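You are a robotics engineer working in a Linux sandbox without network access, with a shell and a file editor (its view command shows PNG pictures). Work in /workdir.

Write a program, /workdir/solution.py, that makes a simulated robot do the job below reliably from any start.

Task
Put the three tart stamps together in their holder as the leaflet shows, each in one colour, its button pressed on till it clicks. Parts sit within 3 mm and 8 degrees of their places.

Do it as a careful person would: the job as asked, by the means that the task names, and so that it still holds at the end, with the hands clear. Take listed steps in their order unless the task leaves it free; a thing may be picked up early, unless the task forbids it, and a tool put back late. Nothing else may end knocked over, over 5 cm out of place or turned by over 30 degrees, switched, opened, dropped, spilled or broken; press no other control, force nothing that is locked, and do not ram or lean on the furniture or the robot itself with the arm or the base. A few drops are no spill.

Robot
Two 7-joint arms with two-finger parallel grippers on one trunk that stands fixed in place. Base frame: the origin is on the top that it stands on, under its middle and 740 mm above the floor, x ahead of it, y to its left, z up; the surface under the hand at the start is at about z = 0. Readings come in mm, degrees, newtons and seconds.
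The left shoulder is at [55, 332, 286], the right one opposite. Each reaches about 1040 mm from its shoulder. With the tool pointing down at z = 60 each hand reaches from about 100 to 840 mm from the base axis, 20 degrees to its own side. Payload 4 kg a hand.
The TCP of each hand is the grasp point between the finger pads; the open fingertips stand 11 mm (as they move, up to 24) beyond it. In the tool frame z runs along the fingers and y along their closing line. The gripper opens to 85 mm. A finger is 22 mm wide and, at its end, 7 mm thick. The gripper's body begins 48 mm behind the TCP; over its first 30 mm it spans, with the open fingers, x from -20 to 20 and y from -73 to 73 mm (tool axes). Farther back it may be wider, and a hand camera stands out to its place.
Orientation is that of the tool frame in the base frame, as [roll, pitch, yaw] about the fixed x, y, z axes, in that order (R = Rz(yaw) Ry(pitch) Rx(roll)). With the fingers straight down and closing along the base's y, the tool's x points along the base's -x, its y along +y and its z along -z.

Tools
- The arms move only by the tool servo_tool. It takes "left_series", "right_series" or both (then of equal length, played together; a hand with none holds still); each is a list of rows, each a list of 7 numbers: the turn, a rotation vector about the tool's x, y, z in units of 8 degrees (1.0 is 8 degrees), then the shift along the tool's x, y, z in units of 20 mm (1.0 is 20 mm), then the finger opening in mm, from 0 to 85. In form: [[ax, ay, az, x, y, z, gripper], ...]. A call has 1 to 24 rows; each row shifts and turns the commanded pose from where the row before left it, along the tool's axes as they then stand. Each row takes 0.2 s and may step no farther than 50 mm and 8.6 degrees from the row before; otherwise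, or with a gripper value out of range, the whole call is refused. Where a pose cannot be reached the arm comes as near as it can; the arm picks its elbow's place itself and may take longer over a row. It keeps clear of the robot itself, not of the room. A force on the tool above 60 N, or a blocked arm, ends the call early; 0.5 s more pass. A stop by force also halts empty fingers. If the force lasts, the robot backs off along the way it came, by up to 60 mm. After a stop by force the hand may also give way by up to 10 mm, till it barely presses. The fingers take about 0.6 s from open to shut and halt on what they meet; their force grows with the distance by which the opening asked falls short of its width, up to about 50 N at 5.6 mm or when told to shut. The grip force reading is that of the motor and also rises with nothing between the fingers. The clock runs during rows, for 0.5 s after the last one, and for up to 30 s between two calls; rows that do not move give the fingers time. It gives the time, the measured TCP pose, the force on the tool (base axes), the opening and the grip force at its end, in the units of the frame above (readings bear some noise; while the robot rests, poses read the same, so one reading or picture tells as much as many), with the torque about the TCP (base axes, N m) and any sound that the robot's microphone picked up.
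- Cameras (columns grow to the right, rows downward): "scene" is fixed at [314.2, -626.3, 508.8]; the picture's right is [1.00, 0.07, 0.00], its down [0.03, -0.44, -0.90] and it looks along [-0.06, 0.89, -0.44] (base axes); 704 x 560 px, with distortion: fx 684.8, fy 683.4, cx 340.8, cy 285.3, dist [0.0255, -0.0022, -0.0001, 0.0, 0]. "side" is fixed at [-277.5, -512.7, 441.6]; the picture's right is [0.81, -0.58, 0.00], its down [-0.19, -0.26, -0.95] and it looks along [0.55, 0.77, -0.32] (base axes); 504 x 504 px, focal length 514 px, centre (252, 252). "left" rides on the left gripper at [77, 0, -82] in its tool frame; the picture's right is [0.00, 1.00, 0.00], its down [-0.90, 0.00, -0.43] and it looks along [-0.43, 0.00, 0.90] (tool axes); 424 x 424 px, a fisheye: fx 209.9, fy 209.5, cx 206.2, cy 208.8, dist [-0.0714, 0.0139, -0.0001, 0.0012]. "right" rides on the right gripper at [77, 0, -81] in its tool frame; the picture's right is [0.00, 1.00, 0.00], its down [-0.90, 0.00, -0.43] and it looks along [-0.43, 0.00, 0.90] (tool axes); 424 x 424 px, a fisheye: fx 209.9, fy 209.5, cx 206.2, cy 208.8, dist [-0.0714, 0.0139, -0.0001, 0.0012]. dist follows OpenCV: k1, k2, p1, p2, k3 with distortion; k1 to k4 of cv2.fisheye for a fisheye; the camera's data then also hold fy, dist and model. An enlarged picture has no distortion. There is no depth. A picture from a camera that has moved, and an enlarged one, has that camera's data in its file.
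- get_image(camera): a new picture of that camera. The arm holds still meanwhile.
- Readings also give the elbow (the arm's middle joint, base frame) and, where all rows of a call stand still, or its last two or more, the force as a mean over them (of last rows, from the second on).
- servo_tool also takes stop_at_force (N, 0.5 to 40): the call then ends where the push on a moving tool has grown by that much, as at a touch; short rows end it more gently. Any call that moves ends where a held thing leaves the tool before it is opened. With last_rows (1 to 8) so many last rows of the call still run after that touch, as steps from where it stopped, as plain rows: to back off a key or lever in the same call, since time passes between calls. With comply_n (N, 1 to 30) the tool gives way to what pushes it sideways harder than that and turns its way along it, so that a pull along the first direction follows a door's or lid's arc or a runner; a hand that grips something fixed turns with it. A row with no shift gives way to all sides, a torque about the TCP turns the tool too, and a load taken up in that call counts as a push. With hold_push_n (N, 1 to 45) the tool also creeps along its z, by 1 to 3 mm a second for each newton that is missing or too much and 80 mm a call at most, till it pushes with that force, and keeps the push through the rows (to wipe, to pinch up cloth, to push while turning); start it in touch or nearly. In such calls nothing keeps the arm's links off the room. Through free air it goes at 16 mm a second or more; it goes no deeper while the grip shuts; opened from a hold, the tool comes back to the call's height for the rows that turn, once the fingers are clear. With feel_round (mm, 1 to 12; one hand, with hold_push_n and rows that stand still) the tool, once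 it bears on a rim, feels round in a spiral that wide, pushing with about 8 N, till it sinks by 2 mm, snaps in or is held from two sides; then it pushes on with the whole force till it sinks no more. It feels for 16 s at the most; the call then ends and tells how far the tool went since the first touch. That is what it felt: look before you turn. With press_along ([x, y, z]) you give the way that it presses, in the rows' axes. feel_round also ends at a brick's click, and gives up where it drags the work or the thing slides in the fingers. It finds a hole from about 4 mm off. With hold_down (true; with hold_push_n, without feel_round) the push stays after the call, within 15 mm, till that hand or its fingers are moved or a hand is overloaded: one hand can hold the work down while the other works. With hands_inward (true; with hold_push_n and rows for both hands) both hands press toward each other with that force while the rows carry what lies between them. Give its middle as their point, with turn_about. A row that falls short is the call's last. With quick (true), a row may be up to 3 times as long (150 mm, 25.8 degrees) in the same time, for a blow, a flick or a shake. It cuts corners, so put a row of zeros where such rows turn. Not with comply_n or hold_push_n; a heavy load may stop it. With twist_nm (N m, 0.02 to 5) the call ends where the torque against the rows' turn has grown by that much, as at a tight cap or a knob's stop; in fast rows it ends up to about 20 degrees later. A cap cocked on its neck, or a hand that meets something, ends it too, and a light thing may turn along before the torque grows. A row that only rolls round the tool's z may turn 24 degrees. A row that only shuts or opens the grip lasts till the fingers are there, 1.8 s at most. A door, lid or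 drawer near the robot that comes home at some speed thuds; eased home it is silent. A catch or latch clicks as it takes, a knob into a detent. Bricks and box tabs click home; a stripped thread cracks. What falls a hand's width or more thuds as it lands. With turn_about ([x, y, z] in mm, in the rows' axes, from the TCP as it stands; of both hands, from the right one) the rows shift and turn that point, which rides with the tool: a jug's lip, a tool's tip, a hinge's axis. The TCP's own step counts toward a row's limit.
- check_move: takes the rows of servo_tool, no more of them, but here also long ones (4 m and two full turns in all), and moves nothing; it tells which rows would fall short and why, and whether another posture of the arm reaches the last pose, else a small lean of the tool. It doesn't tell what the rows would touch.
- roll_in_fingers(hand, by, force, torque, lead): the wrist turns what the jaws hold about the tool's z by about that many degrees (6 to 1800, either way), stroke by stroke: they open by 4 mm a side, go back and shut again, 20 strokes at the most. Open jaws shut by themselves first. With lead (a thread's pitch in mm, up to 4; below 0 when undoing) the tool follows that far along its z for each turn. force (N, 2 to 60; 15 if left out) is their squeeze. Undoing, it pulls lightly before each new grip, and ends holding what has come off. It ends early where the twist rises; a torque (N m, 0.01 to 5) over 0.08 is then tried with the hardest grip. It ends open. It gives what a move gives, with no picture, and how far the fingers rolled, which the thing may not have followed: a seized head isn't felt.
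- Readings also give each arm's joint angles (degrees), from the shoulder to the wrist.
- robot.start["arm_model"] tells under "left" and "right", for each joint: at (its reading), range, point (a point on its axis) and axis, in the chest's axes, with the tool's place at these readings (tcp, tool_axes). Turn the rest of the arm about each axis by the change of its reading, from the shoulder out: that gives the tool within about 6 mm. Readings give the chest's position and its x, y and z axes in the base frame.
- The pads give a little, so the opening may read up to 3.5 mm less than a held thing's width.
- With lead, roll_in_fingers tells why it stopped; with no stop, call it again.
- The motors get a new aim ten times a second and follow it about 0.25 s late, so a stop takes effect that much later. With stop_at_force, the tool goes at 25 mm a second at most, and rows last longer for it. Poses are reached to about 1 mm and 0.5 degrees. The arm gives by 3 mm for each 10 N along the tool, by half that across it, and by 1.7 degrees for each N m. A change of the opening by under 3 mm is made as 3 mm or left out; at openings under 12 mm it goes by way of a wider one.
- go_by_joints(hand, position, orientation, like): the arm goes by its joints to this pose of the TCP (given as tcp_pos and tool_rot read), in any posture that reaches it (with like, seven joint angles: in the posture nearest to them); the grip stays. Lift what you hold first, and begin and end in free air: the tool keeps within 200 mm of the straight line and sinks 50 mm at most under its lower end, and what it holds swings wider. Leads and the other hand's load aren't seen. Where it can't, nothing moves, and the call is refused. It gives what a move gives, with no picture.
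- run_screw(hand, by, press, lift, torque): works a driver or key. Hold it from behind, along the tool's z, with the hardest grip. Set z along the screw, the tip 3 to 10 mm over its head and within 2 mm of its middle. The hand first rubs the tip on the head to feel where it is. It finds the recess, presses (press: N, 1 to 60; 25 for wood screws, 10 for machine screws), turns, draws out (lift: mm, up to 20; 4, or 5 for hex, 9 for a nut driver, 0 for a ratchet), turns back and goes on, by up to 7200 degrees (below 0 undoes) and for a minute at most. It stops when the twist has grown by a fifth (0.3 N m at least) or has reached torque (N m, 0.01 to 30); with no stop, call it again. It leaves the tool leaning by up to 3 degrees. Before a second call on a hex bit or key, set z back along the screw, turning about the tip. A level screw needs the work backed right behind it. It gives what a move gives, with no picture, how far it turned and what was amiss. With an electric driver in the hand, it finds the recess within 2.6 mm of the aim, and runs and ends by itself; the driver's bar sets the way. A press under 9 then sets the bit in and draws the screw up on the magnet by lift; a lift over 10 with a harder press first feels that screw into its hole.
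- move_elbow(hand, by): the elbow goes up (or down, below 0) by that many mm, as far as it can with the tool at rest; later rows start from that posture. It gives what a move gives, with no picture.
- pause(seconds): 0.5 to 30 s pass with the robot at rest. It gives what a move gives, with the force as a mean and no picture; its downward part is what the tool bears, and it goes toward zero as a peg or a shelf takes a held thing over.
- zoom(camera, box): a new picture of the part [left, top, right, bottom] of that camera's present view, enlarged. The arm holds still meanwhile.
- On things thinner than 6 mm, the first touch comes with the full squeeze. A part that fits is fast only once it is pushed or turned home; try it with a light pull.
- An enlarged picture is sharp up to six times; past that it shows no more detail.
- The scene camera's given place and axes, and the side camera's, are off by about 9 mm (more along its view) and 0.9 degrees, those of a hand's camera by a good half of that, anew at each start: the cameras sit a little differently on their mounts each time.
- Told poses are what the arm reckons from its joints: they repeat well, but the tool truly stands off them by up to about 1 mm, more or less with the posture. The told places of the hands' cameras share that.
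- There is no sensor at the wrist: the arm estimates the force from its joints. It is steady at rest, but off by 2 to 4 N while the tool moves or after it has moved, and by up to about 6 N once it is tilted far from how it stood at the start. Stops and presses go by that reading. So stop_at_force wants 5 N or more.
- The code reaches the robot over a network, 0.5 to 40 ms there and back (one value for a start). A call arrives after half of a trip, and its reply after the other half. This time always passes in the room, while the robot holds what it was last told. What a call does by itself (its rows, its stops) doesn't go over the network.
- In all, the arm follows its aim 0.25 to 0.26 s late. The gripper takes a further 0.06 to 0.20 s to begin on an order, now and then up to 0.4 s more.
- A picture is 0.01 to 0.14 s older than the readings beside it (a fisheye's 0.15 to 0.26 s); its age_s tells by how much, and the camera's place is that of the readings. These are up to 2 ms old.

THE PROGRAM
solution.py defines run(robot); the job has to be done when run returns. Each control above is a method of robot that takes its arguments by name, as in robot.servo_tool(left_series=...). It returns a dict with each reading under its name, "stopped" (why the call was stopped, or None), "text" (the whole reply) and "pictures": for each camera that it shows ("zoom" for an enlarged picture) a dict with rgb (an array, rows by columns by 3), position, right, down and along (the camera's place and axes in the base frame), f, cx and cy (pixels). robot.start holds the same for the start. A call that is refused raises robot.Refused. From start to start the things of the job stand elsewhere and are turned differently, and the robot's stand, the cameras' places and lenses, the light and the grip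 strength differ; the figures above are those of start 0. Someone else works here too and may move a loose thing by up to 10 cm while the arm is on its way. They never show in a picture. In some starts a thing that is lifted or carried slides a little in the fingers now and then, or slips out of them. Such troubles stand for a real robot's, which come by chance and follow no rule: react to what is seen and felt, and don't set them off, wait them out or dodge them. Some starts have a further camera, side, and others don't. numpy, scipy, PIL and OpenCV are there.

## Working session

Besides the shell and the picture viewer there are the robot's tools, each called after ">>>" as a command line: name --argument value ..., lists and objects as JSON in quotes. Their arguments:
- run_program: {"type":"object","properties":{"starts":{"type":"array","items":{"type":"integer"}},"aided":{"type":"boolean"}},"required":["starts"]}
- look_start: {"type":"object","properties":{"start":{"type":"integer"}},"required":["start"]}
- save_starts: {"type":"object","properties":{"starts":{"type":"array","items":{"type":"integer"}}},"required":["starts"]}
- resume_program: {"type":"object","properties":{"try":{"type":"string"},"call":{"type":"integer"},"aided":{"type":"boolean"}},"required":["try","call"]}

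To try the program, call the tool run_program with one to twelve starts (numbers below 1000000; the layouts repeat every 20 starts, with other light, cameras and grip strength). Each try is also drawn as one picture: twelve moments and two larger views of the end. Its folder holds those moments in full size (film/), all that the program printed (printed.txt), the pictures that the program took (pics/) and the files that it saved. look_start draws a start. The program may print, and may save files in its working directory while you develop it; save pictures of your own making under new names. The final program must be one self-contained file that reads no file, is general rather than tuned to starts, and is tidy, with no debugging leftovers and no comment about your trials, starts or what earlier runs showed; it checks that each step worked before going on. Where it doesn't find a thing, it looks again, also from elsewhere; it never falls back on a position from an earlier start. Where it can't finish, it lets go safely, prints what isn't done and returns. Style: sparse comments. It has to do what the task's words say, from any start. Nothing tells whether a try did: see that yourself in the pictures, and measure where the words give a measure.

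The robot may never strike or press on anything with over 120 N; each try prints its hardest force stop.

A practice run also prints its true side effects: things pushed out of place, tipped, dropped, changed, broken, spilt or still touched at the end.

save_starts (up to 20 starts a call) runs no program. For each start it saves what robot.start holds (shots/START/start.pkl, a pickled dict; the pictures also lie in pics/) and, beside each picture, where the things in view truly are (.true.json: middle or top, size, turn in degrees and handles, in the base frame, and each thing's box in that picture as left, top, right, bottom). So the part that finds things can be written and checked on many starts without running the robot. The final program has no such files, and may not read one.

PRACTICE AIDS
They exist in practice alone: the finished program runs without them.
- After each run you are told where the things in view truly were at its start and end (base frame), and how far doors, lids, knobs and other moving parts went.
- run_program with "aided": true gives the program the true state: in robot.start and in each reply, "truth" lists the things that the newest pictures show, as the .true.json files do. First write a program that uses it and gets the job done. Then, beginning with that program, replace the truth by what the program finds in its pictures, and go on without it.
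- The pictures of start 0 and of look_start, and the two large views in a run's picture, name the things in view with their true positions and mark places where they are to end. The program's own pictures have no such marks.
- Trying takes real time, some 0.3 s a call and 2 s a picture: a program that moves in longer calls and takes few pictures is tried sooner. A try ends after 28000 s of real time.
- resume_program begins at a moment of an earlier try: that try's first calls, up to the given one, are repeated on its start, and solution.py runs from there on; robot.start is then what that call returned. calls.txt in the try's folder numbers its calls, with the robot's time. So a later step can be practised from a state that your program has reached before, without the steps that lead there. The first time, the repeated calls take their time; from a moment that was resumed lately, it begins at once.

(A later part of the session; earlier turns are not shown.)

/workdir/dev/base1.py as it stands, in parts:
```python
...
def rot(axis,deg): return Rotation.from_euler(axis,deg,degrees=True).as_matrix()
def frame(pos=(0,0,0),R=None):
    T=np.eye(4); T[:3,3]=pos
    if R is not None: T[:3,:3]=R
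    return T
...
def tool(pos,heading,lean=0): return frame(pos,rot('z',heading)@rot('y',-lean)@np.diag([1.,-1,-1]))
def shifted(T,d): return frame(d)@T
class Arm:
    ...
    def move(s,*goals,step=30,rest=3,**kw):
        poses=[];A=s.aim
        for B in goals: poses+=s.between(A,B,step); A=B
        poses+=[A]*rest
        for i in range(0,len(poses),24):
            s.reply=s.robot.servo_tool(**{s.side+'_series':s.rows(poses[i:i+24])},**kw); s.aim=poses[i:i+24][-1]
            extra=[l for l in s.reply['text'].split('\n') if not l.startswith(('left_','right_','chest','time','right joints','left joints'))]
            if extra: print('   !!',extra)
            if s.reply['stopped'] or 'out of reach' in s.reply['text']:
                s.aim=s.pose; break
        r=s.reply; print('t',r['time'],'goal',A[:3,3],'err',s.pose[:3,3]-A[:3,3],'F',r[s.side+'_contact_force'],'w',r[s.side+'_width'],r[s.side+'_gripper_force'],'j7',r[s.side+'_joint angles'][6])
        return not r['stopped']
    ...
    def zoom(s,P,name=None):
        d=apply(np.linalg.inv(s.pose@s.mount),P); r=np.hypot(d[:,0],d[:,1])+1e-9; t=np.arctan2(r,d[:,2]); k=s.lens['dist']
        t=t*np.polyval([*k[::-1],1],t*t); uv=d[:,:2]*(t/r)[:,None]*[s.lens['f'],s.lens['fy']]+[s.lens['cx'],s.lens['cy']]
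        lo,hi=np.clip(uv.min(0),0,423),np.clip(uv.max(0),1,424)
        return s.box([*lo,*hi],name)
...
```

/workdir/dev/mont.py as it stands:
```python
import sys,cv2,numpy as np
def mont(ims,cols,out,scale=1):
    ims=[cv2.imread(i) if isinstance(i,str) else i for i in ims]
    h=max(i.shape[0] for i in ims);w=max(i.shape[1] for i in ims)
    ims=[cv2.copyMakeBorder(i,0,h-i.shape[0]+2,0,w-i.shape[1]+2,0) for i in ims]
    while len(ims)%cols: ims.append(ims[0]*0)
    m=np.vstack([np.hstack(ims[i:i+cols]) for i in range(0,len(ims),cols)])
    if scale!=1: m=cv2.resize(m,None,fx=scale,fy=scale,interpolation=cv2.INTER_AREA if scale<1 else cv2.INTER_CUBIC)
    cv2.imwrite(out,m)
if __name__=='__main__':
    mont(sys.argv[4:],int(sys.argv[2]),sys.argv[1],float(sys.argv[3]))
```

```bash
cd /workdir && python3 dev/mont.py tmp/a.png 5 0.5 $(for s in $(seq 0 19); do ls shots/$s/pics/*scene.png | head -1; done); ls shots/0 shots/0/pics; cat tmp/lay.py
```

```text
shots/0:
pics
start.pkl

shots/0/pics:
000_left.json
000_left.png
000_left.true.json
000_right.json
000_right.png
000_right.true.json
000_scene.json
000_scene.png
000_scene.true.json
000_side.json
000_side.png
000_side.true.json
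import json,glob,pickle,numpy as np,cv2
allp=[]
for s in range(20):
    th={}
    for f in glob.glob(f'shots/{s}/pics/*.true.json'):
        for t in json.load(open(f))['things']:
            th[(t['name'],tuple(t['centre']))]=t
    d=pickle.load(open(f'shots/{s}/start.pkl','rb'))
    print('== start',s,list(d['pictures']),d['left_tcp_pos'],d['right_tcp_pos'],d['chest position'],d['chest axes'][0], d['left_tool_rot'],d['right_tool_rot'])
    for k in sorted(th):
        t=th[k]
        if s<2 or 'stamp' in t['name']: print('   ',t['name'],t['centre'],t['size'],t['yaw'],t['tilt'],t['foot_top_z']) if s<3 or 'leaflet' in t['name'] else None
        allp.append((s,t))
im=np.full((1000,1300,3),255,np.uint8)
def P(x,y): return int(700-y),int(800-x)
for s,t in allp:
    n=t['name']
    c=(0,200,200) if 'yellow' in n else (0,160,0) if 'green' in n else (0,100,255) if 'orange' in n else (255,0,0) if 'spring' in n else (0,0,0)
    r=8 if 'shell' in n else 3 if 'button' in n else 5
    cv2.circle(im,P(*t['centre'][:2]),r,c,-1 if 'plunger' in n else 1)
for x in range(0,800,100):
    cv2.line(im,P(x,700),P(x,-600),(200,200,200)); cv2.putText(im,str(x),P(x,690),0,.5,(0,0,0))
for y in range(-600,700,100):
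    cv2.line(im,P(-200,y),P(800,y),(200,200,200)); cv2.putText(im,str(y),P(-100,y),0,.5,(0,0,0))
cv2.imwrite('tmp/lay.png',im)
```

View /workdir/tmp/a.png

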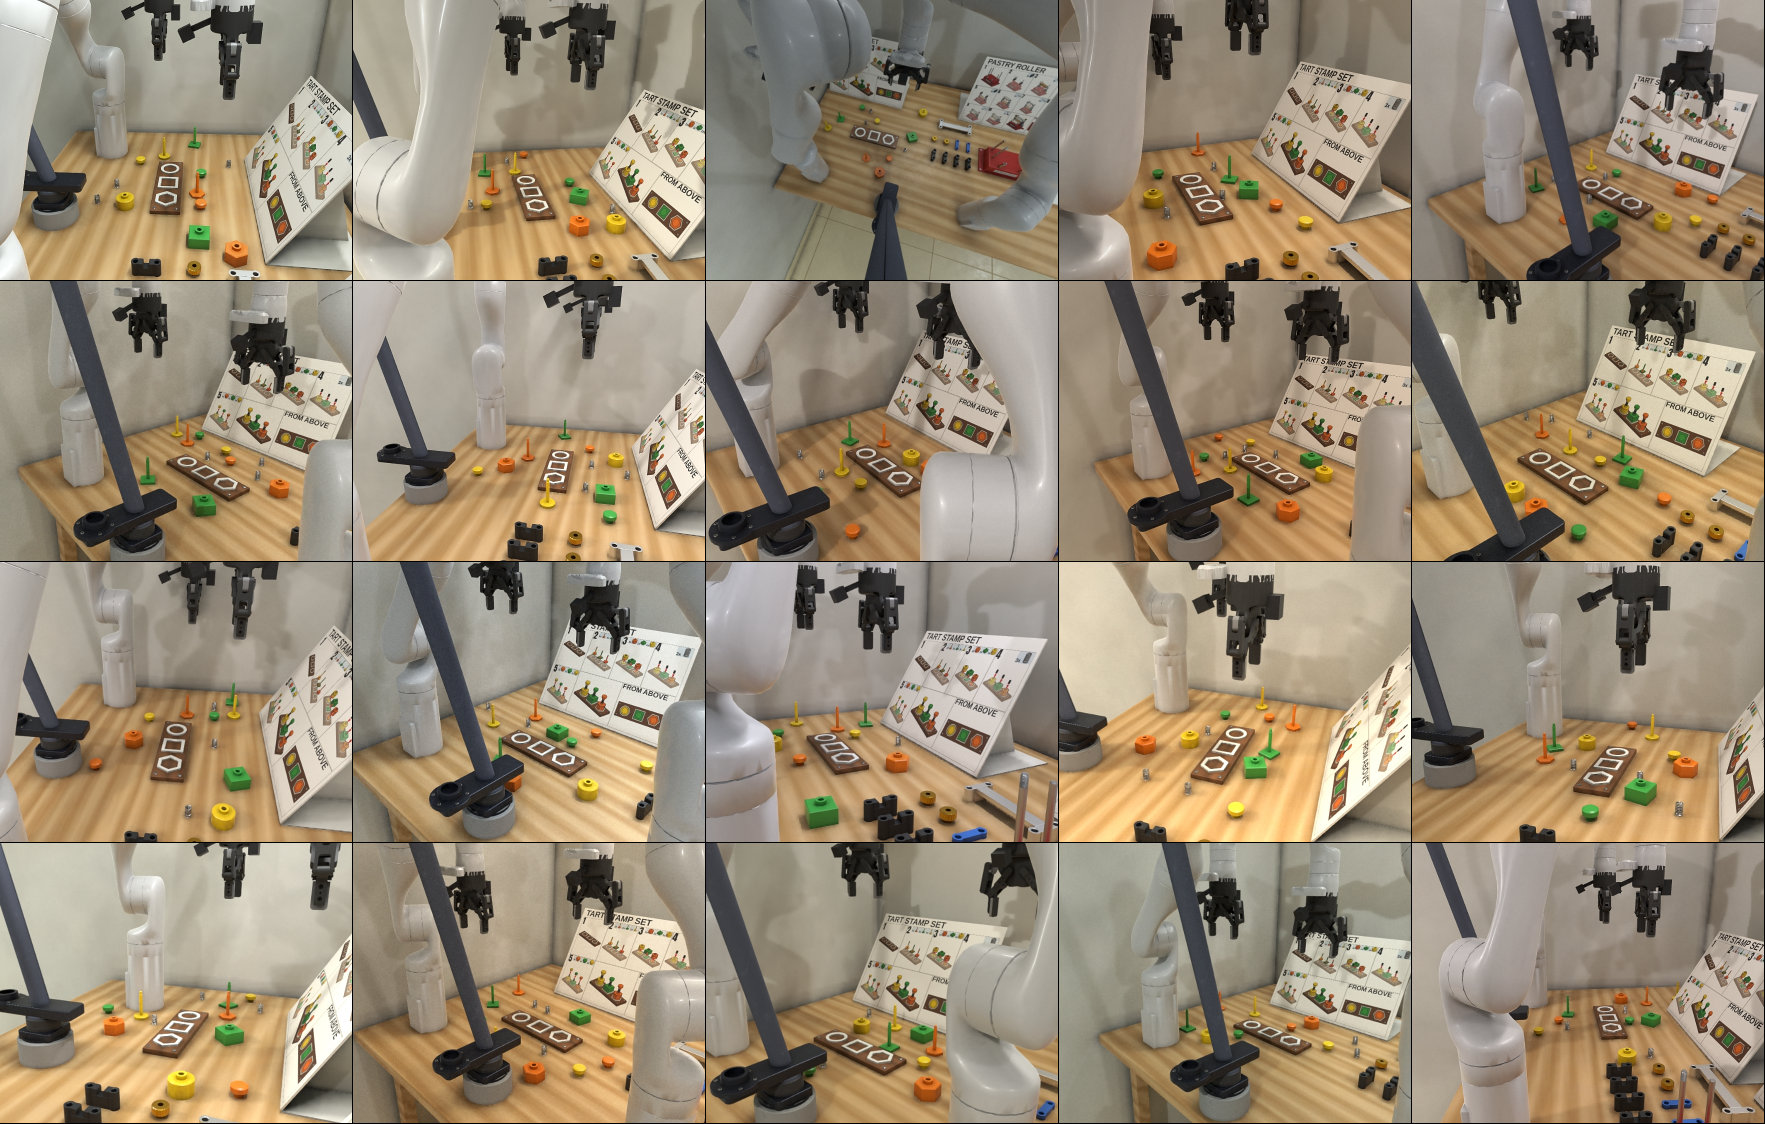

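```bash
cd /workdir && grep -v "^ *z rel" runs/008_start0/printed.txt | sed -e 's/  */ /g' | cut -c1-150 | sed -n '5,60p'; python3 -c "
import json;d=json.load(open('shots/0/pics/000_right.true.json'));print(d.keys());print(d['things'][:2])"; ls runs/008_start0/pics | head -8; head -c 1500 runs/008_start0/calls.txt
```

```text
 !! ['the left upper arm leant on something, up to 17 N', 'hardest press of base, trunk or arm so far: 65 N', 'stops so far: 1']
 !! ['the left upper arm leant on something, up to 13 N', 'hardest press of base, trunk or arm so far: 65 N', 'stops so far: 1']
t 16.0 goal [226. 270.75 120.61] err [-0.9 0.15 0.59] F [-0.6, -0.3, 1.4] w 22.1 0.1 j7 31.1
 !! ['the left upper arm leant on something, up to 16 N', 'hardest press of base, trunk or arm so far: 65 N', 'stops so far: 1']
t 16.9 goal [226. 286.14 78.33] err [-1.9 1.26 1.07] F [1.3, -0.5, 3.0] w 22.1 0.1 j7 31.2
 !! ['the left upper arm leant on something, up to 16 N', 'hardest press of base, trunk or arm so far: 65 N', 'stops so far: 1']
t 19.1 goal [226. 294.69 54.83] err [-1.8 0.61 0.27] F [-0.6, -0.3, 3.4] w 22.1 0.1 j7 31.3
 !! ['the left upper arm leant on something, up to 14 N', 'hardest press of base, trunk or arm so far: 65 N', 'stops so far: 1']
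t 20.6 goal [226. 294.69 54.83] err [-1.8 0.61 0.37] F [-0.4, -0.4, 3.4] w 8.1 50.2 j7 31.3
 !! ['the left upper arm leant on something, up to 15 N', 'hardest press of base, trunk or arm so far: 65 N', 'stops so far: 1']
t 22.1 goal [226. 294.69 64.83] err [-2.3 0.01 0.47] F [-0.2, 0.5, 0.3] w 8.1 49.8 j7 31.0
 !! ['the left upper arm leant on something, up to 17 N', 'hardest press of base, trunk or arm so far: 65 N', 'stops so far: 1']
t 25.5 goal [245.84 204.8 101.83] err [-1.24 0.4 0.17] F [-1.8, 0.5, 2.1] w 8.1 49.8 j7 1.2
 !! ['the left upper arm leant on something, up to 14 N', 'hardest press of base, trunk or arm so far: 65 N', 'stops so far: 1']
t 27.3 goal [245.84 204.8 76.83] err [-1.24 -0.1 0.47] F [-0.2, 0.6, 2.8] w 8.1 49.9 j7 1.9
 !! ['the left upper arm leant on something, up to 15 N', 'hardest press of base, trunk or arm so far: 65 N', 'stops so far: 1', "stopped in row 15 (r
t 31.1 goal [245.84 204.8 61.83] err [-1.24 0.6 5.37] F [0.1, -1.9, 3.3] w 8.1 49.5 j7 2.0
 !! ['the left upper arm leant on something, up to 4 N', 'hardest press of base, trunk or arm so far: 65 N', 'stops so far: 1']
t 32.2 goal [244.6 205.4 67.2] err [0.1 0.1 0. ] F [0.1, -1.5, 2.9] w 8.1 49.7 j7 2.1
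 !! ['the left upper arm leant on something, up to 5 N', 'hardest press of base, trunk or arm so far: 65 N', 'stops so far: 1']
t 33.5 goal [244.6 205.4 67.2] err [0.1 0.1 0.1] F [0.2, -1.5, 2.7] w 20.5 0.0 j7 2.1
 !! ['the left upper arm leant on something, up to 7 N', 'hardest press of base, trunk or arm so far: 65 N', 'stops so far: 1']
t 35.6 goal [231.88 182.84 137.59] err [0.12 0.16 0.11] F [0.1, -1.2, 0.3] w 20.5 0.0 j7 -1.1
 !! ['the left upper arm leant on something, up to 8 N', 'hardest press of base, trunk or arm so far: 65 N', 'stops so far: 1']
t 39.0 goal [300.5 338.17 109.25] err [ 0.9 0.03 -0.35] F [-0.1, -2.9, 3.6] w 20.5 0.0 j7 12.8
 !! ['the left upper arm leant on something, up to 6 N', 'hardest press of base, trunk or arm so far: 65 N', 'stops so far: 1']
t 40.0 goal [309.33 362.43 72.38] err [ 0.07 0.37 -1.28] F [-0.2, -3.2, 0.9] w 20.5 0.1 j7 12.6
 !! ['the left upper arm leant on something, up to 6 N', 'hardest press of base, trunk or arm so far: 65 N', 'stops so far: 1']
t 42.1 goal [314.23 375.9 51.91] err [ 0.57 0.2 -1.01] F [0.2, -0.3, 1.2] w 20.5 0.1 j7 12.5
 !! ['the left upper arm leant on something, up to 5 N', 'hardest press of base, trunk or arm so far: 65 N', 'stops so far: 1']
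t 43.6 goal [314.23 375.9 51.91] err [ 0.57 0.2 -0.91] F [0.4, -0.3, 1.1] w 8.1 49.5 j7 12.5
 !! ['the left upper arm leant on something, up to 6 N', 'hardest press of base, trunk or arm so far: 65 N', 'stops so far: 1']
t 45.2 goal [314.23 375.9 61.91] err [ 0.57 -0.2 -0.81] F [-0.5, -1.3, -1.8] w 8.1 49.2 j7 12.3
 !! ['the left upper arm leant on something, up to 10 N', 'hardest press of base, trunk or arm so far: 65 N', 'stops so far: 1']
t 49.5 goal [248.3 126.17 98.91] err [-0.3 -0.07 0.09] F [0.2, -2.4, 2.6] w 8.1 50.3 j7 38.3
 !! ['the left upper arm leant on something, up to 5 N', 'hardest press of base, trunk or arm so far: 65 N', 'stops so far: 1']
t 51.3 goal [248.3 126.17 73.91] err [-0.9 0.53 0.19] F [0.9, -1.6, 1.4] w 8.1 49.7 j7 40.8
 !! ['the left upper arm leant on something, up to 5 N', 'hardest press of base, trunk or arm so far: 65 N', 'stops so far: 1', "stopped in row 13 (ri
t 54.6 goal [248.3 126.17 58.91] err [-0.6 0.13 7.19] F [0.3, -0.3, 2.5] w 8.1 50.3 j7 40.9
 !! ['hardest press of base, trunk or arm so far: 65 N', 'stops so far: 1']
t 55.7 goal [247.7 126.3 66.1] err [-0.2 -0.1 0.7] F [0.0, 0.8, 3.4] w 8.1 49.6 j7 40.8
 !! ['hardest press of base, trunk or arm so far: 65 N', 'stops so far: 1']
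t 57.2 goal [247.7 126.3 66.1] err [ 0.3 -0.6 0. ] F [0.2, -0.3, 0.7] w 19.6 0.1 j7 40.7
 !! ['the left upper arm leant on something, up to 6 N', 'hardest press of base, trunk or arm so far: 65 N', 'stops so far: 1']
t 59.4 goal [242.44 83.28 127.31] err [ 0.26 -0.48 -0.01] F [1.1, -0.9, -0.8] w 19.6 0.1 j7 38.2
 !! ['the left upper arm leant on something, up to 7 N', 'hardest press of base, trunk or arm so far: 65 N', 'stops so far: 1']
t 62.9 goal [326. 109. 126.3] err [ 0.1 -0.9 -0.1] F [-0.5, 1.3, 4.3] w 22.3 0.1 j7 0.7
 !! ['the left upper arm leant on something, up to 5 N', 'hardest press of base, trunk or arm so far: 65 N', 'stops so far: 1']
t 63.9 goal [326. 109. 81.3] err [-0.2 -0.9 -0.8] F [-0.1, -0.5, 1.4] w 22.3 0.1 j7 0.5
 !! ['hardest press of base, trunk or arm so far: 65 N', 'stops so far: 1']
t 66.0 goal [326. 109. 56.3] err [ 0.3 -1. 0.3] F [0.4, 1.1, 2.9] w 22.3 0.0 j7 0.5
 !! ['hardest press of base, trunk or arm so far: 65 N', 'stops so far: 1']
t 67.6 goal [326. 109. 56.3] err [ 0.3 -1.1 0.3] F [0.5, 1.2, 3.0] w 8.1 49.7 j7 0.5
 !! ['hardest press of base, trunk or arm so far: 65 N', 'stops so far: 1']
t 69.1 goal [326. 109. 66.3] err [ 0.2 -1.1 -0.3] F [0.8, 0.0, -0.7] w 8.1 50.3 j7 0.5
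 !! ['the left upper arm leant on something, up to 5 N', 'hardest press of base, trunk or arm so far: 65 N', 'stops so far: 1']
dict_keys(['time_s', 'things'])
[{'name': 'yellow stamp plunger', 'centre': [226.0, 303.0, 34.0], 'size': [35.0, 35.0, 69.0], 'yaw': -106.0, 'tilt': 0, 'foot_top_z': [0.0, 69.0], 'box': [326, 89, 359, 115]}, {'name': 'yellow stamp shell', 'centre': [151.0, 51.0, 17.0], 'size': [42.0, 42.0, 34.0], 'yaw': 164.0, 'tilt': 0, 'foot_top_z': [0.0, 34.0], 'box': [206, 33, 233, 57]}]
000_left.json
000_left.png
000_right.json
000_right.png
000_scene.json
000_scene.png
000_side.json
000_side.png
1 3.0 s servo_tool
2 8.3 s servo_tool
3 9.9 s servo_tool
4 15.2 s servo_tool
5 16.0 s servo_tool
6 16.0 s zoom
7 16.9 s servo_tool
8 19.1 s servo_tool
9 20.6 s servo_tool
10 22.1 s servo_tool
11 22.2 s zoom
12 25.5 s servo_tool
13 25.5 s zoom
14 27.3 s servo_tool
15 27.3 s zoom
16 31.1 s servo_tool
17 32.2 s servo_tool
18 33.5 s servo_tool
19 35.6 s servo_tool
20 35.7 s zoom
21 39.0 s servo_tool
22 39.0 s zoom
23 40.0 s servo_tool
24 42.1 s servo_tool
25 43.6 s servo_tool
26 45.2 s servo_tool
27 45.2 s zoom
28 49.5 s servo_tool
29 49.6 s zoom
30 51.3 s servo_tool
31 51.4 s zoom
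32 54.6 s servo_tool
33 55.7 s servo_tool
34 57.2 s servo_tool
35 59.4 s servo_tool
36 59.4 s zoom
37 62.9 s servo_tool
38 63.0 s zoom
39 63.9 s servo_tool
40 66.0 s servo_tool
41 67.6 s servo_tool
42 69.1 s servo_tool
43 69.1 s zoom
44 72.7 s servo_tool
45 72.7 s zoom
46 74.4 s servo_tool
47 74.5 s zoom
48 78.0 s servo_tool
49 79.1 s servo_tool
50 80.4 s servo_tool
51 82.7 s servo_tool
52 82.8 s zoom
53 85.5 s servo_tool
54 85.5 s zoom
55 86.5 s servo_tool
56 88.6 s servo_tool
57 90.2 s servo_tool
58 91.9 s servo_tool
59 91.9 s zoom
60 95.7 s servo_tool
61 95.7 s zoom
62 97.4 s servo_tool
63 97.5 s zoom
64 101.0 s servo_tool
65 104.9 s servo_tool
66 106.1 s servo_tool
67 107.4 s servo_tool
68 109.7 s servo_tool
69 109.7 s zoom
70 113.9 s servo_tool
71 113.9 s zoom
72 114.9 s servo_tool
73 117.0 s servo_tool
74 118.5 s servo_tool
75 120.3 s servo_tool
76 120.3 s zoom
77 124.2 s servo_tool
78 124.3 s zo
```

```bash
cd /workdir && cat > dev/e2.py <<'E'
def fk(robot,side,q):
    m=robot.start['arm_model'][side]; T=frame(m['tcp'],np.array(m['tool_axes']).T)
    for a,p,d in list(zip(m['axis'],m['point'],np.array(q)-m['at']))[::-1]:
        R=Rotation.from_rotvec(np.array(a)/np.linalg.norm(a)*np.radians(d)).as_matrix(); T=frame(p-R@p,R)@T
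    return frame(robot.start['chest position'],np.array(robot.start['chest axes']).T)@T
def camera_at(A,p,hd,lean):
    T=tool([0,0,0],hd,lean); return shifted(T,np.array(p)-(T@A.mount)[:3,3])
def run(robot):
    q=[0,-15,0,65,0,35,robot.start['left_joint angles'][6]]
    T=fk(robot,'left',q)
    r=robot.go_by_joints(hand='left',position=T[:3,3].tolist(),orientation=Rotation.from_matrix(T[:3,:3]).as_euler('xyz',degrees=True).tolist(),like=q)
    print(T[:3,3],r['time'],r['left_tcp_pos'],r['left_joint angles'],r['stopped'],[l for l in r['text'].split('\n') if not l.startswith(('left_','right_','chest','time'))])
    cv2.imwrite('up.png',robot.get_image(camera='left')['pictures']['left']['rgb'][...,::-1])
    A=Arm(robot,'right')
    truth={}
    for name,p,hd in (('A',[260,-150,430],90),('B',[220,130,430],90),('C',[430,180,430],160),('D',[250,130,430],0)):
        A.move(shifted(A.aim,[0,0,max(0,320-A.aim[2,3])]),camera_at(A,p,hd,25),step=40)
        Rz=rot('z',hd)
        for i,(a,b) in enumerate(((-110,-315),(-110,-15),(190,-315),(190,-15))):
            P=np.array([[a+u,b+v,0] for u in(0,165,330) for v in (0,165,330)])@Rz.T+[p[0],p[1],0]
            A.zoom(P,f'{name}{i}')
        for t in robot.get_image(camera='right')['truth']: truth[t['name'],tuple(t['centre'])]=t
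    pickle.dump(list(truth.values()),open('truth.pkl','wb'))
E
cat dev/base1.py dev/e2.py > solution.py
```

```text
(no output)
```

>>> run_program --starts '[20,33]' --aided true

```text
start 20: the program ran to its end; ended at 20 s after 26 calls; force stops 0; side effects: none; picture: runs/009_start20/film.png
truly, at the start (base frame, mm): yellow stamp plunger middle [226.0, 303.0, 34.0], turned -106.0 degrees; yellow stamp shell middle [151.0, 51.0, 17.0], turned 164.0 degrees; stamp spring middle [419.0, 256.0, 11.0], turned 87.0 degrees; green stamp plunger middle [319.0, 389.0, 34.0], turned 167.0 degrees; green stamp shell middle [330.0, -63.0, 17.0], turned -92.0 degrees; stamp spring middle [80.0, 60.0, 11.0], turned 15.0 degrees; orange stamp plunger middle [326.0, 109.0, 34.0], turned 176.0 degrees; orange stamp shell middle [402.0, -106.0, 17.0], turned -37.0 degrees; stamp spring middle [113.0, 132.0, 11.0], turned -28.0 degrees; yellow stamp button middle [159.0, 260.0, 10.0], turned 113.0 degrees; green stamp button middle [338.0, 196.0, 10.0], turned -6.0 degrees; orange stamp button middle [335.0, 53.0, 10.0], turned 125.0 degrees; tart stamp leaflet middle [560.0, 87.0, 133.0], turned -92.0 degrees; brass thumb nut middle [320.0, -147.0, 9.0], turned -90.0 degrees; brass thumb nut middle [320.0, -205.0, 9.0], turned -90.0 degrees; roller bridge middle [410.0, -235.0, 12.0], turned -90.0 degrees
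truly, at the end (base frame, mm): yellow stamp plunger middle [226.0, 303.0, 34.0], turned -106.0 degrees; yellow stamp shell middle [151.0, 51.0, 17.0], turned 164.0 degrees; stamp spring middle [419.0, 256.0, 11.0], turned 87.0 degrees; green stamp plunger middle [319.0, 389.0, 34.0], turned 167.0 degrees; green stamp shell middle [330.0, -63.0, 17.0], turned -92.0 degrees; stamp spring middle [80.0, 60.0, 11.0], turned 15.0 degrees; orange stamp plunger middle [326.0, 109.0, 34.0], turned 176.0 degrees; orange stamp shell middle [402.0, -106.0, 17.0], turned -37.0 degrees; stamp spring middle [113.0, 132.0, 11.0], turned -28.0 degrees; yellow stamp button middle [159.0, 260.0, 10.0], turned 113.0 degrees; green stamp button middle [338.0, 196.0, 10.0], turned -6.0 degrees; orange stamp button middle [335.0, 53.0, 10.0], turned 125.0 degrees; tart stamp leaflet middle [560.0, 87.0, 133.0], turned -92.0 degrees; bearing block middle [230.0, -154.0, 15.0], turned -90.0 degrees; brass thumb nut middle [320.0, -147.0, 9.0], turned -90.0 degrees
[500.3  328.61 921.38] 3.3 [500.1, 328.9, 921.5] [-2.1, -14.9, -1.0, 64.8, -1.9, 35.2, -151.5] None []
t 7.6 goal [ 260.1  -185.45  324.54] err [-0.2   0.35 -0.44] F [1.2, -0.1, -2.8] w 85.1 0.2 j7 83.2
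t 10.8 goal [220.1   94.55 324.54] err [-0.4   0.35 -0.14] F [-1.2, -2.3, -1.6] w 85.1 0.1 j7 35.2
   !! ['right hand out of reach, approached as far as the arm can: row 10 (row 10: joint 6 at its end (1 is at the shoulder); short by 23.0 mm and 6.0 degrees)']
t 14.3 goal [463.35 167.97 324.54] err [-21.85  -6.67  -0.44] F [-0.9, -1.5, -1.4] w 85.1 0.0 j7 99.1
t 20.1 goal [214.55 129.9  324.54] err [-0.05 -0.6   0.06] F [0.2, 0.5, 0.2] w 85.1 0.0 j7 -86.2

start 33: the program ran to its end; ended at 22 s after 26 calls; force stops 0; side effects: none; picture: runs/009_start33/film.png
truly, at the start (base frame, mm): yellow stamp plunger middle [312.0, 415.0, 34.0], turned 93.0 degrees; yellow stamp shell middle [204.0, 146.0, 17.0], turned 143.0 degrees; stamp spring middle [224.0, 208.0, 11.0], turned -110.0 degrees; green stamp plunger middle [396.0, 169.0, 34.0], turned -115.0 degrees; green stamp shell middle [383.0, 88.0, 17.0], turned 24.0 degrees; stamp spring middle [181.0, -11.0, 11.0], turned 58.0 degrees; orange stamp plunger middle [423.0, 319.0, 34.0], turned 51.0 degrees; orange stamp shell middle [117.0, 88.0, 17.0], turned -9.0 degrees; stamp spring middle [281.0, -23.0, 11.0], turned 23.0 degrees; yellow stamp button middle [389.0, -49.0, 10.0], turned -51.0 degrees; green stamp button middle [234.0, 310.0, 10.0], turned 161.0 degrees; orange stamp button middle [354.0, 337.0, 10.0], turned 100.0 degrees; brass thumb nut middle [370.0, -147.0, 9.0], turned -90.0 degrees; tart stamp leaflet middle [619.0, 140.0, 133.0], turned -90.0 degrees; bearing block middle [280.0, -154.0, 15.0], turned -90.0 degrees; brass thumb nut middle [370.0, -205.0, 9.0], turned -90.0 degrees
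truly, at the end (base frame, mm): yellow stamp plunger middle [312.0, 415.0, 34.0], turned 93.0 degrees; yellow stamp shell middle [204.0, 146.0, 17.0], turned 143.0 degrees; stamp spring middle [224.0, 208.0, 11.0], turned -110.0 degrees; green stamp plunger middle [396.0, 169.0, 34.0], turned -115.0 degrees; green stamp shell middle [383.0, 88.0, 17.0], turned 24.0 degrees; stamp spring middle [181.0, -11.0, 11.0], turned 58.0 degrees; orange stamp plunger middle [423.0, 319.0, 34.0], turned 51.0 degrees; orange stamp shell middle [117.0, 88.0, 17.0], turned -9.0 degrees; stamp spring middle [281.0, -23.0, 11.0], turned 23.0 degrees; yellow stamp button middle [389.0, -49.0, 10.0], turned -51.0 degrees; green stamp button middle [234.0, 310.0, 10.0], turned 161.0 degrees; orange stamp button middle [354.0, 337.0, 10.0], turned 100.0 degrees; bearing block middle [280.0, -154.0, 15.0], turned -90.0 degrees; brass thumb nut middle [370.0, -147.0, 9.0], turned -90.0 degrees
[500.4  328.74 921.29] 5.6 [500.5, 329.0, 920.9] [-1.8, -14.9, -0.9, 64.9, -1.4, 35.1, -120.9] None []
t 10.1 goal [ 260.2  -185.15  324.13] err [0.1  0.05 0.37] F [0.2, 0.8, 0.8] w 85.1 0.1 j7 85.8
t 13.1 goal [220.2   94.85 324.13] err [ 0.3   0.25 -0.03] F [-1.7, -0.2, -0.5] w 85.1 0.1 j7 34.4
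   !! ['right hand out of reach, approached as far as the arm can: row 10 (row 10: joint 6 at its end (1 is at the shoulder); short by 23.0 mm and 6.0 degrees)']
t 16.4 goal [463.1  168.17 324.13] err [-21.9   -7.17  -0.23] F [-0.3, 0.1, 0.1] w 85.1 0.1 j7 99.9
t 22.1 goal [214.85 129.8  324.13] err [-0.25  0.3   0.57] F [-1.2, -2.2, -0.2] w 85.1 0.0 j7 -82.3
```

```bash
cd /workdir && R=runs/009_start33 && python3 dev/mont.py tmp/a.png 6 0.7 $R/[ABCD]?.png $R/up.png runs/009_start20/up.png
```

```text
(no output)
```

View /workdir/tmp/a.png

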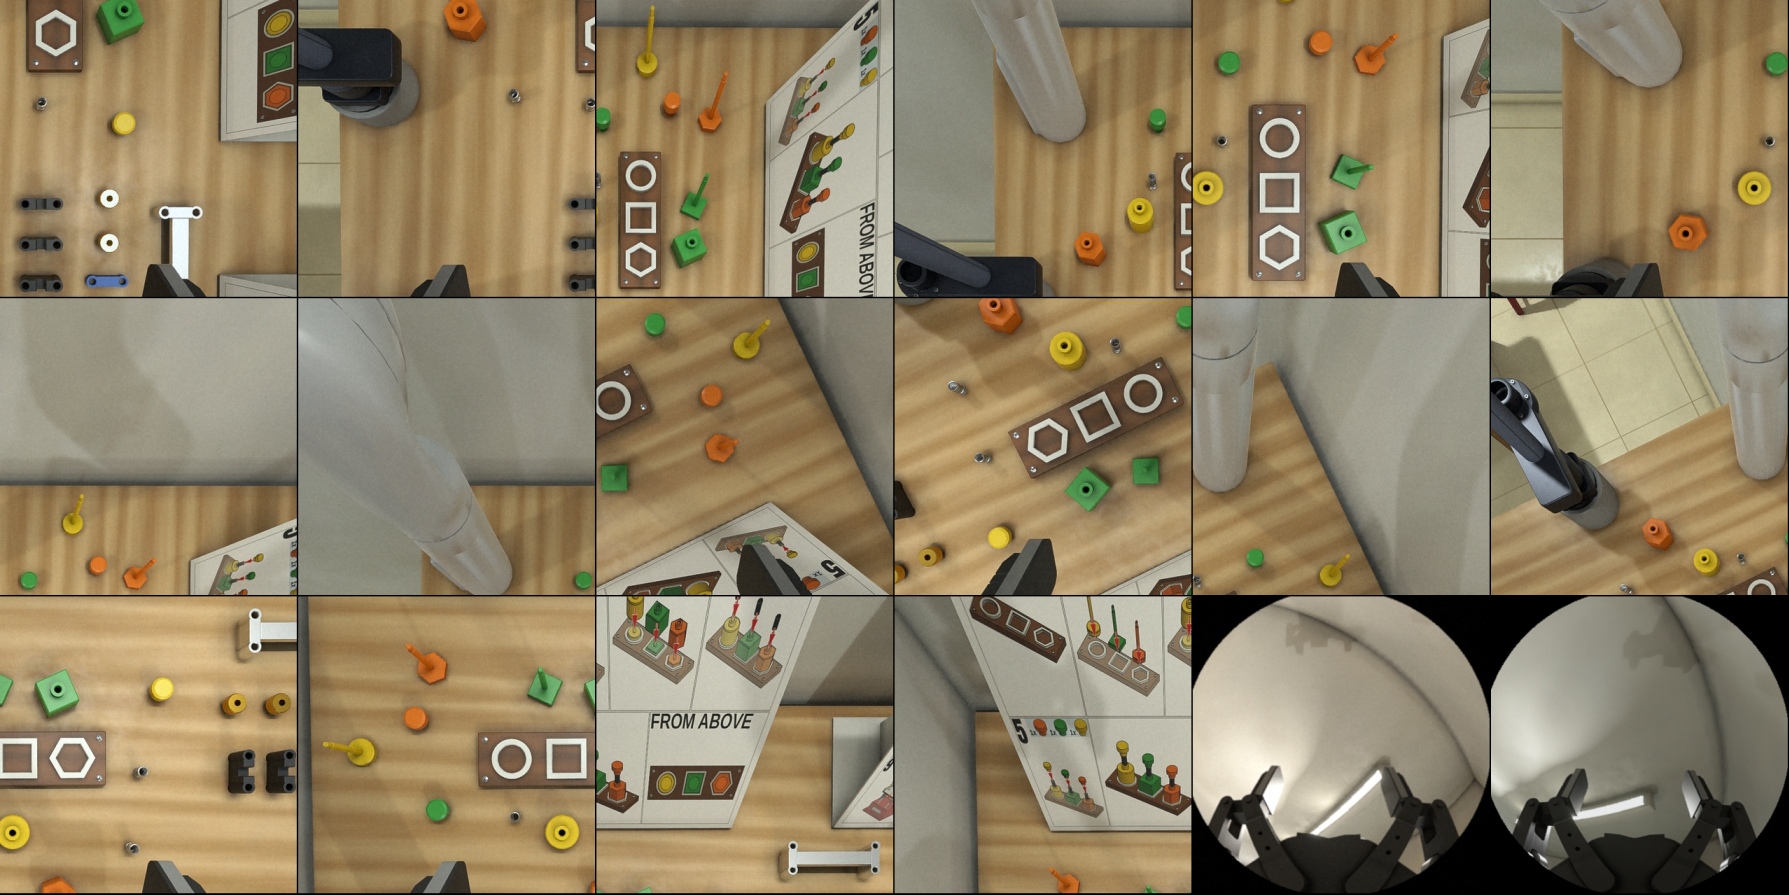

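```bash
cd /workdir && grep -v "leant\|hardest" runs/008_start0/printed.txt | sed -e 's/  */ /g' | cut -c1-130 | grep -v "z rel" | tail -n 50 | head -48; grep -n "snap" runs/008_start0/printed.txt | cut -c1-200
```

```text
t 217.9 goal [164.56 228.44 93.05] err [ 0.14 1.06 -0.25] F [-0.3, -1.7, 0.9] w 41.2 0.1 j7 14.2
t 218.9 goal [161.89 243.6 50.76] err [-0.29 1.5 0.14] F [0.6, -0.6, 2.7] w 41.2 0.0 j7 13.1
t 221.0 goal [160.41 252.02 27.27] err [ 0.29 0.48 -0.57] F [0.4, -2.6, 2.3] w 41.2 0.1 j7 12.6
t 222.5 goal [160.41 252.02 27.27] err [ 0.39 0.58 -0.37] F [0.6, -2.5, 2.7] w 28.1 49.2 j7 12.6
t 224.1 goal [160.41 252.02 37.27] err [-0.01 1.08 -0.67] F [1.0, -2.7, -1.7] w 28.1 50.0 j7 12.7
t 227.4 goal [250. 203.89 137.27] err [ 0.1 0.61 -0.87] F [1.7, -0.8, 2.9] w 28.1 49.6 j7 15.4
t 229.2 goal [250. 203.89 112.27] err [-0.1 0.61 -0.77] F [1.5, -1.9, 4.2] w 28.1 49.5 j7 15.0
t 230.6 goal [250. 203.89 110.27] err [-0.2 0.51 -0.67] F [0.7, -1.1, 5.2] w 28.1 50.2 j7 15.0
t 231.9 goal [250. 203.89 108.27] err [-0.2 0.61 0.33] F [0.5, -1.1, 4.2] w 28.1 49.3 j7 15.0
t 233.2 goal [250. 203.89 106.27] err [0. 0.71 0.23] F [1.3, -0.2, 3.7] w 28.1 49.9 j7 14.9
t 234.6 goal [250. 203.89 104.27] err [-0.1 0.81 0.03] F [-0.1, 0.0, 2.1] w 28.1 49.1 j7 14.9
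t 235.9 goal [250. 203.89 102.27] err [ 0. 1.01 -0.17] F [0.1, 0.3, 2.8] w 28.1 49.7 j7 14.9
t 237.2 goal [250. 203.89 100.27] err [0.1 1.11 0.63] F [1.3, 0.0, 5.3] w 28.1 49.6 j7 14.8
t 238.6 goal [250. 203.89 98.27] err [0.3 1.31 2.53] F [1.3, -0.5, 7.8] w 28.1 49.5 j7 14.8
t 239.9 goal [250. 203.89 96.27] err [0.5 1.41 4.43] F [0.7, -0.6, 10.7] w 28.1 49.8 j7 14.9
t 241.2 goal [250. 203.89 94.27] err [0.6 2.01 6.13] F [0.7, -1.8, 14.0] w 28.1 50.0 j7 14.8
t 242.5 goal [250. 203.89 92.27] err [0.5 2.21 8.03] F [0.4, -2.2, 15.5] w 28.1 50.3 j7 14.8
t 243.9 goal [250. 203.89 90.27] err [ 0.5 2.51 10.03] F [0.0, -3.3, 18.9] w 28.1 49.6 j7 14.9
t 245.2 goal [250. 203.89 88.27] err [ 0.4 2.91 12.03] F [-1.0, -4.0, 21.9] w 28.1 49.7 j7 14.9
t 246.5 goal [250. 203.89 86.27] err [ 0.5 2.91 13.83] F [-0.8, -3.3, 21.9] w 28.1 49.3 j7 14.8
t 247.9 goal [250. 203.89 84.27] err [ 0.6 3.71 15.63] F [0.0, -6.3, 27.0] w 28.1 49.8 j7 14.7
t 249.2 goal [250. 203.89 82.27] err [ 0.3 3.51 17.23] F [-1.1, -6.9, 28.7] w 28.1 49.7 j7 14.7
t 250.5 goal [250.3 207.4 99.5] err [-0.4 -0.4 0.3] F [0.8, -4.1, 5.5] w 28.1 49.8 j7 14.6
t 252.1 goal [250.3 207.4 99.5] err [0.4 1.5 1.2] F [-0.7, -0.3, 2.0] w 38.9 0.1 j7 14.3
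t 254.4 goal [249.69 180.77 169.61] err [-0.29 0.83 1.19] F [0.0, 0.4, 0.8] w 38.9 0.0 j7 16.7
t 257.1 goal [338. 196. 98.7] err [-0.1 0.4 1.5] F [-0.6, -0.1, 0.8] w 42.1 0.0 j7 23.7
t 258.0 goal [338. 196. 53.7] err [-0.1 1.1 1.1] F [-0.5, -1.0, 2.6] w 42.1 0.1 j7 23.2
t 260.2 goal [338. 196. 28.7] err [0.1 0.9 1.2] F [0.7, 0.1, 2.0] w 42.1 0.1 j7 23.0
t 261.7 goal [338. 196. 28.7] err [0.2 1. 1.5] F [0.8, 0.1, 2.4] w 27.6 50.2 j7 23.0
t 263.4 goal [338. 196. 38.7] err [0. 0.9 1.7] F [0.7, 0.0, -1.3] w 27.6 50.1 j7 23.1
t 266.8 goal [250. 140. 138.7] err [-0.2 1.2 1. ] F [-1.2, -0.2, 2.0] w 27.6 50.0 j7 16.3
t 268.6 goal [250. 140. 113.7] err [-0.1 1.2 1.1] F [-0.1, 0.0, 2.7] w 27.6 49.5 j7 15.9
t 270.0 goal [250. 140. 111.7] err [0. 1. 1.1] F [-1.1, -1.1, 3.5] w 27.6 49.8 j7 15.9
t 271.3 goal [250. 140. 109.7] err [0. 1.2 0.9] F [-0.9, -1.1, 3.5] w 27.6 50.2 j7 15.9
t 272.6 goal [250. 140. 107.7] err [0. 1.5 2.4] F [-1.4, -1.1, 5.8] w 27.6 49.8 j7 15.9
t 273.9 goal [250. 140. 105.7] err [0. 2. 4.1] F [-1.7, -1.5, 9.2] w 27.6 49.4 j7 15.8
t 275.3 goal [250. 140. 103.7] err [0. 1.9 5.6] F [-1.6, -1.9, 11.1] w 27.6 49.9 j7 15.8
t 276.6 goal [250. 140. 101.7] err [-0.2 1.7 7.4] F [-2.0, -2.2, 14.3] w 27.6 49.5 j7 15.9
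t 277.9 goal [250. 140. 99.7] err [-0.1 1.8 9.3] F [-2.6, -3.3, 18.0] w 27.6 49.7 j7 15.9
t 279.3 goal [250. 140. 97.7] err [-0.3 1.9 11.2] F [-2.0, -4.0, 21.4] w 27.6 49.9 j7 15.7
t 280.6 goal [250. 140. 95.7] err [-0.1 2.1 13.2] F [-3.4, -5.5, 25.4] w 27.6 49.6 j7 15.8
t 281.9 goal [250. 140. 93.7] err [-0.3 2.2 15.1] F [-2.8, -6.6, 28.7] w 27.6 50.2 j7 15.7
t 283.2 goal [250. 140. 91.7] err [-0.1 3.1 16.7] F [-3.1, -6.6, 31.1] w 27.6 50.0 j7 15.7
t 284.6 goal [250. 140. 89.7] err [ 0. 3.4 18.4] F [-4.0, -5.5, 32.4] w 27.6 49.9 j7 15.8
t 285.9 goal [250. 140. 87.7] err [ 0.2 3.4 13.6] F [-0.3, -3.8, 23.7] w 27.6 49.6 j7 15.6
t 287.2 goal [250. 140. 85.7] err [ 0.2 4.6 15. ] F [0.6, -3.7, 25.0] w 27.6 50.1 j7 15.5
t 288.6 goal [250. 140. 83.7] err [ 0.2 4.4 16.9] F [0.4, -3.4, 27.3] w 27.6 50.0 j7 15.6
t 289.9 goal [250.2 144.4 100.6] err [-0.3 1.4 1.4] F [1.4, -0.4, 1.6] w 27.6 50.1 j7 16.6
256:   !! ['heard: snap', 'hardest press of base, trunk or arm so far: 65 N', 'stops so far: 1']
318:   !! ['heard: snap', 'hardest press of base, trunk or arm so far: 65 N', 'stops so far: 1']
```

```bash
cd /workdir && python3 - <<'E'
s=open('dev/e2.py').read()
a=s.index("    print(T[:3,3]")
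s=s[:a]+'''    print(r['left_joint angles'],r['stopped'],[l for l in r['text'].split('\\n') if not l.startswith(('left_','right_','chest','time'))])
    A=Arm(robot,'right')
    truth={}
    for name,p in (('A',[200,-130,430]),('B',[420,20,430]),('C',[400,320,430]),('D',[220,200,430])):
        A.move(shifted(A.aim,[0,0,max(0,320-A.aim[2,3])]),camera_at(A,p,90,25),step=40)
        for i,b in enumerate((-315,-15)):
            A.zoom(np.array([[p[0]+b+v,p[1]-110+u,0] for u in(0,175,350) for v in (0,165,330)]),f'{name}{i}')
        for t in robot.get_image(camera='right')['truth']: truth[t['name'],tuple(t['centre'])]=t
    pickle.dump(list(truth.values()),open('truth.pkl','wb'))
'''
open('dev/e2.py','w').write(s)
b=open('dev/base1.py').read().replace("r=s.reply; print('t'","r=s.reply; 0 and print('t'")
open('solution.py','w').write(b+s)
E
```

```text
(no output)
```

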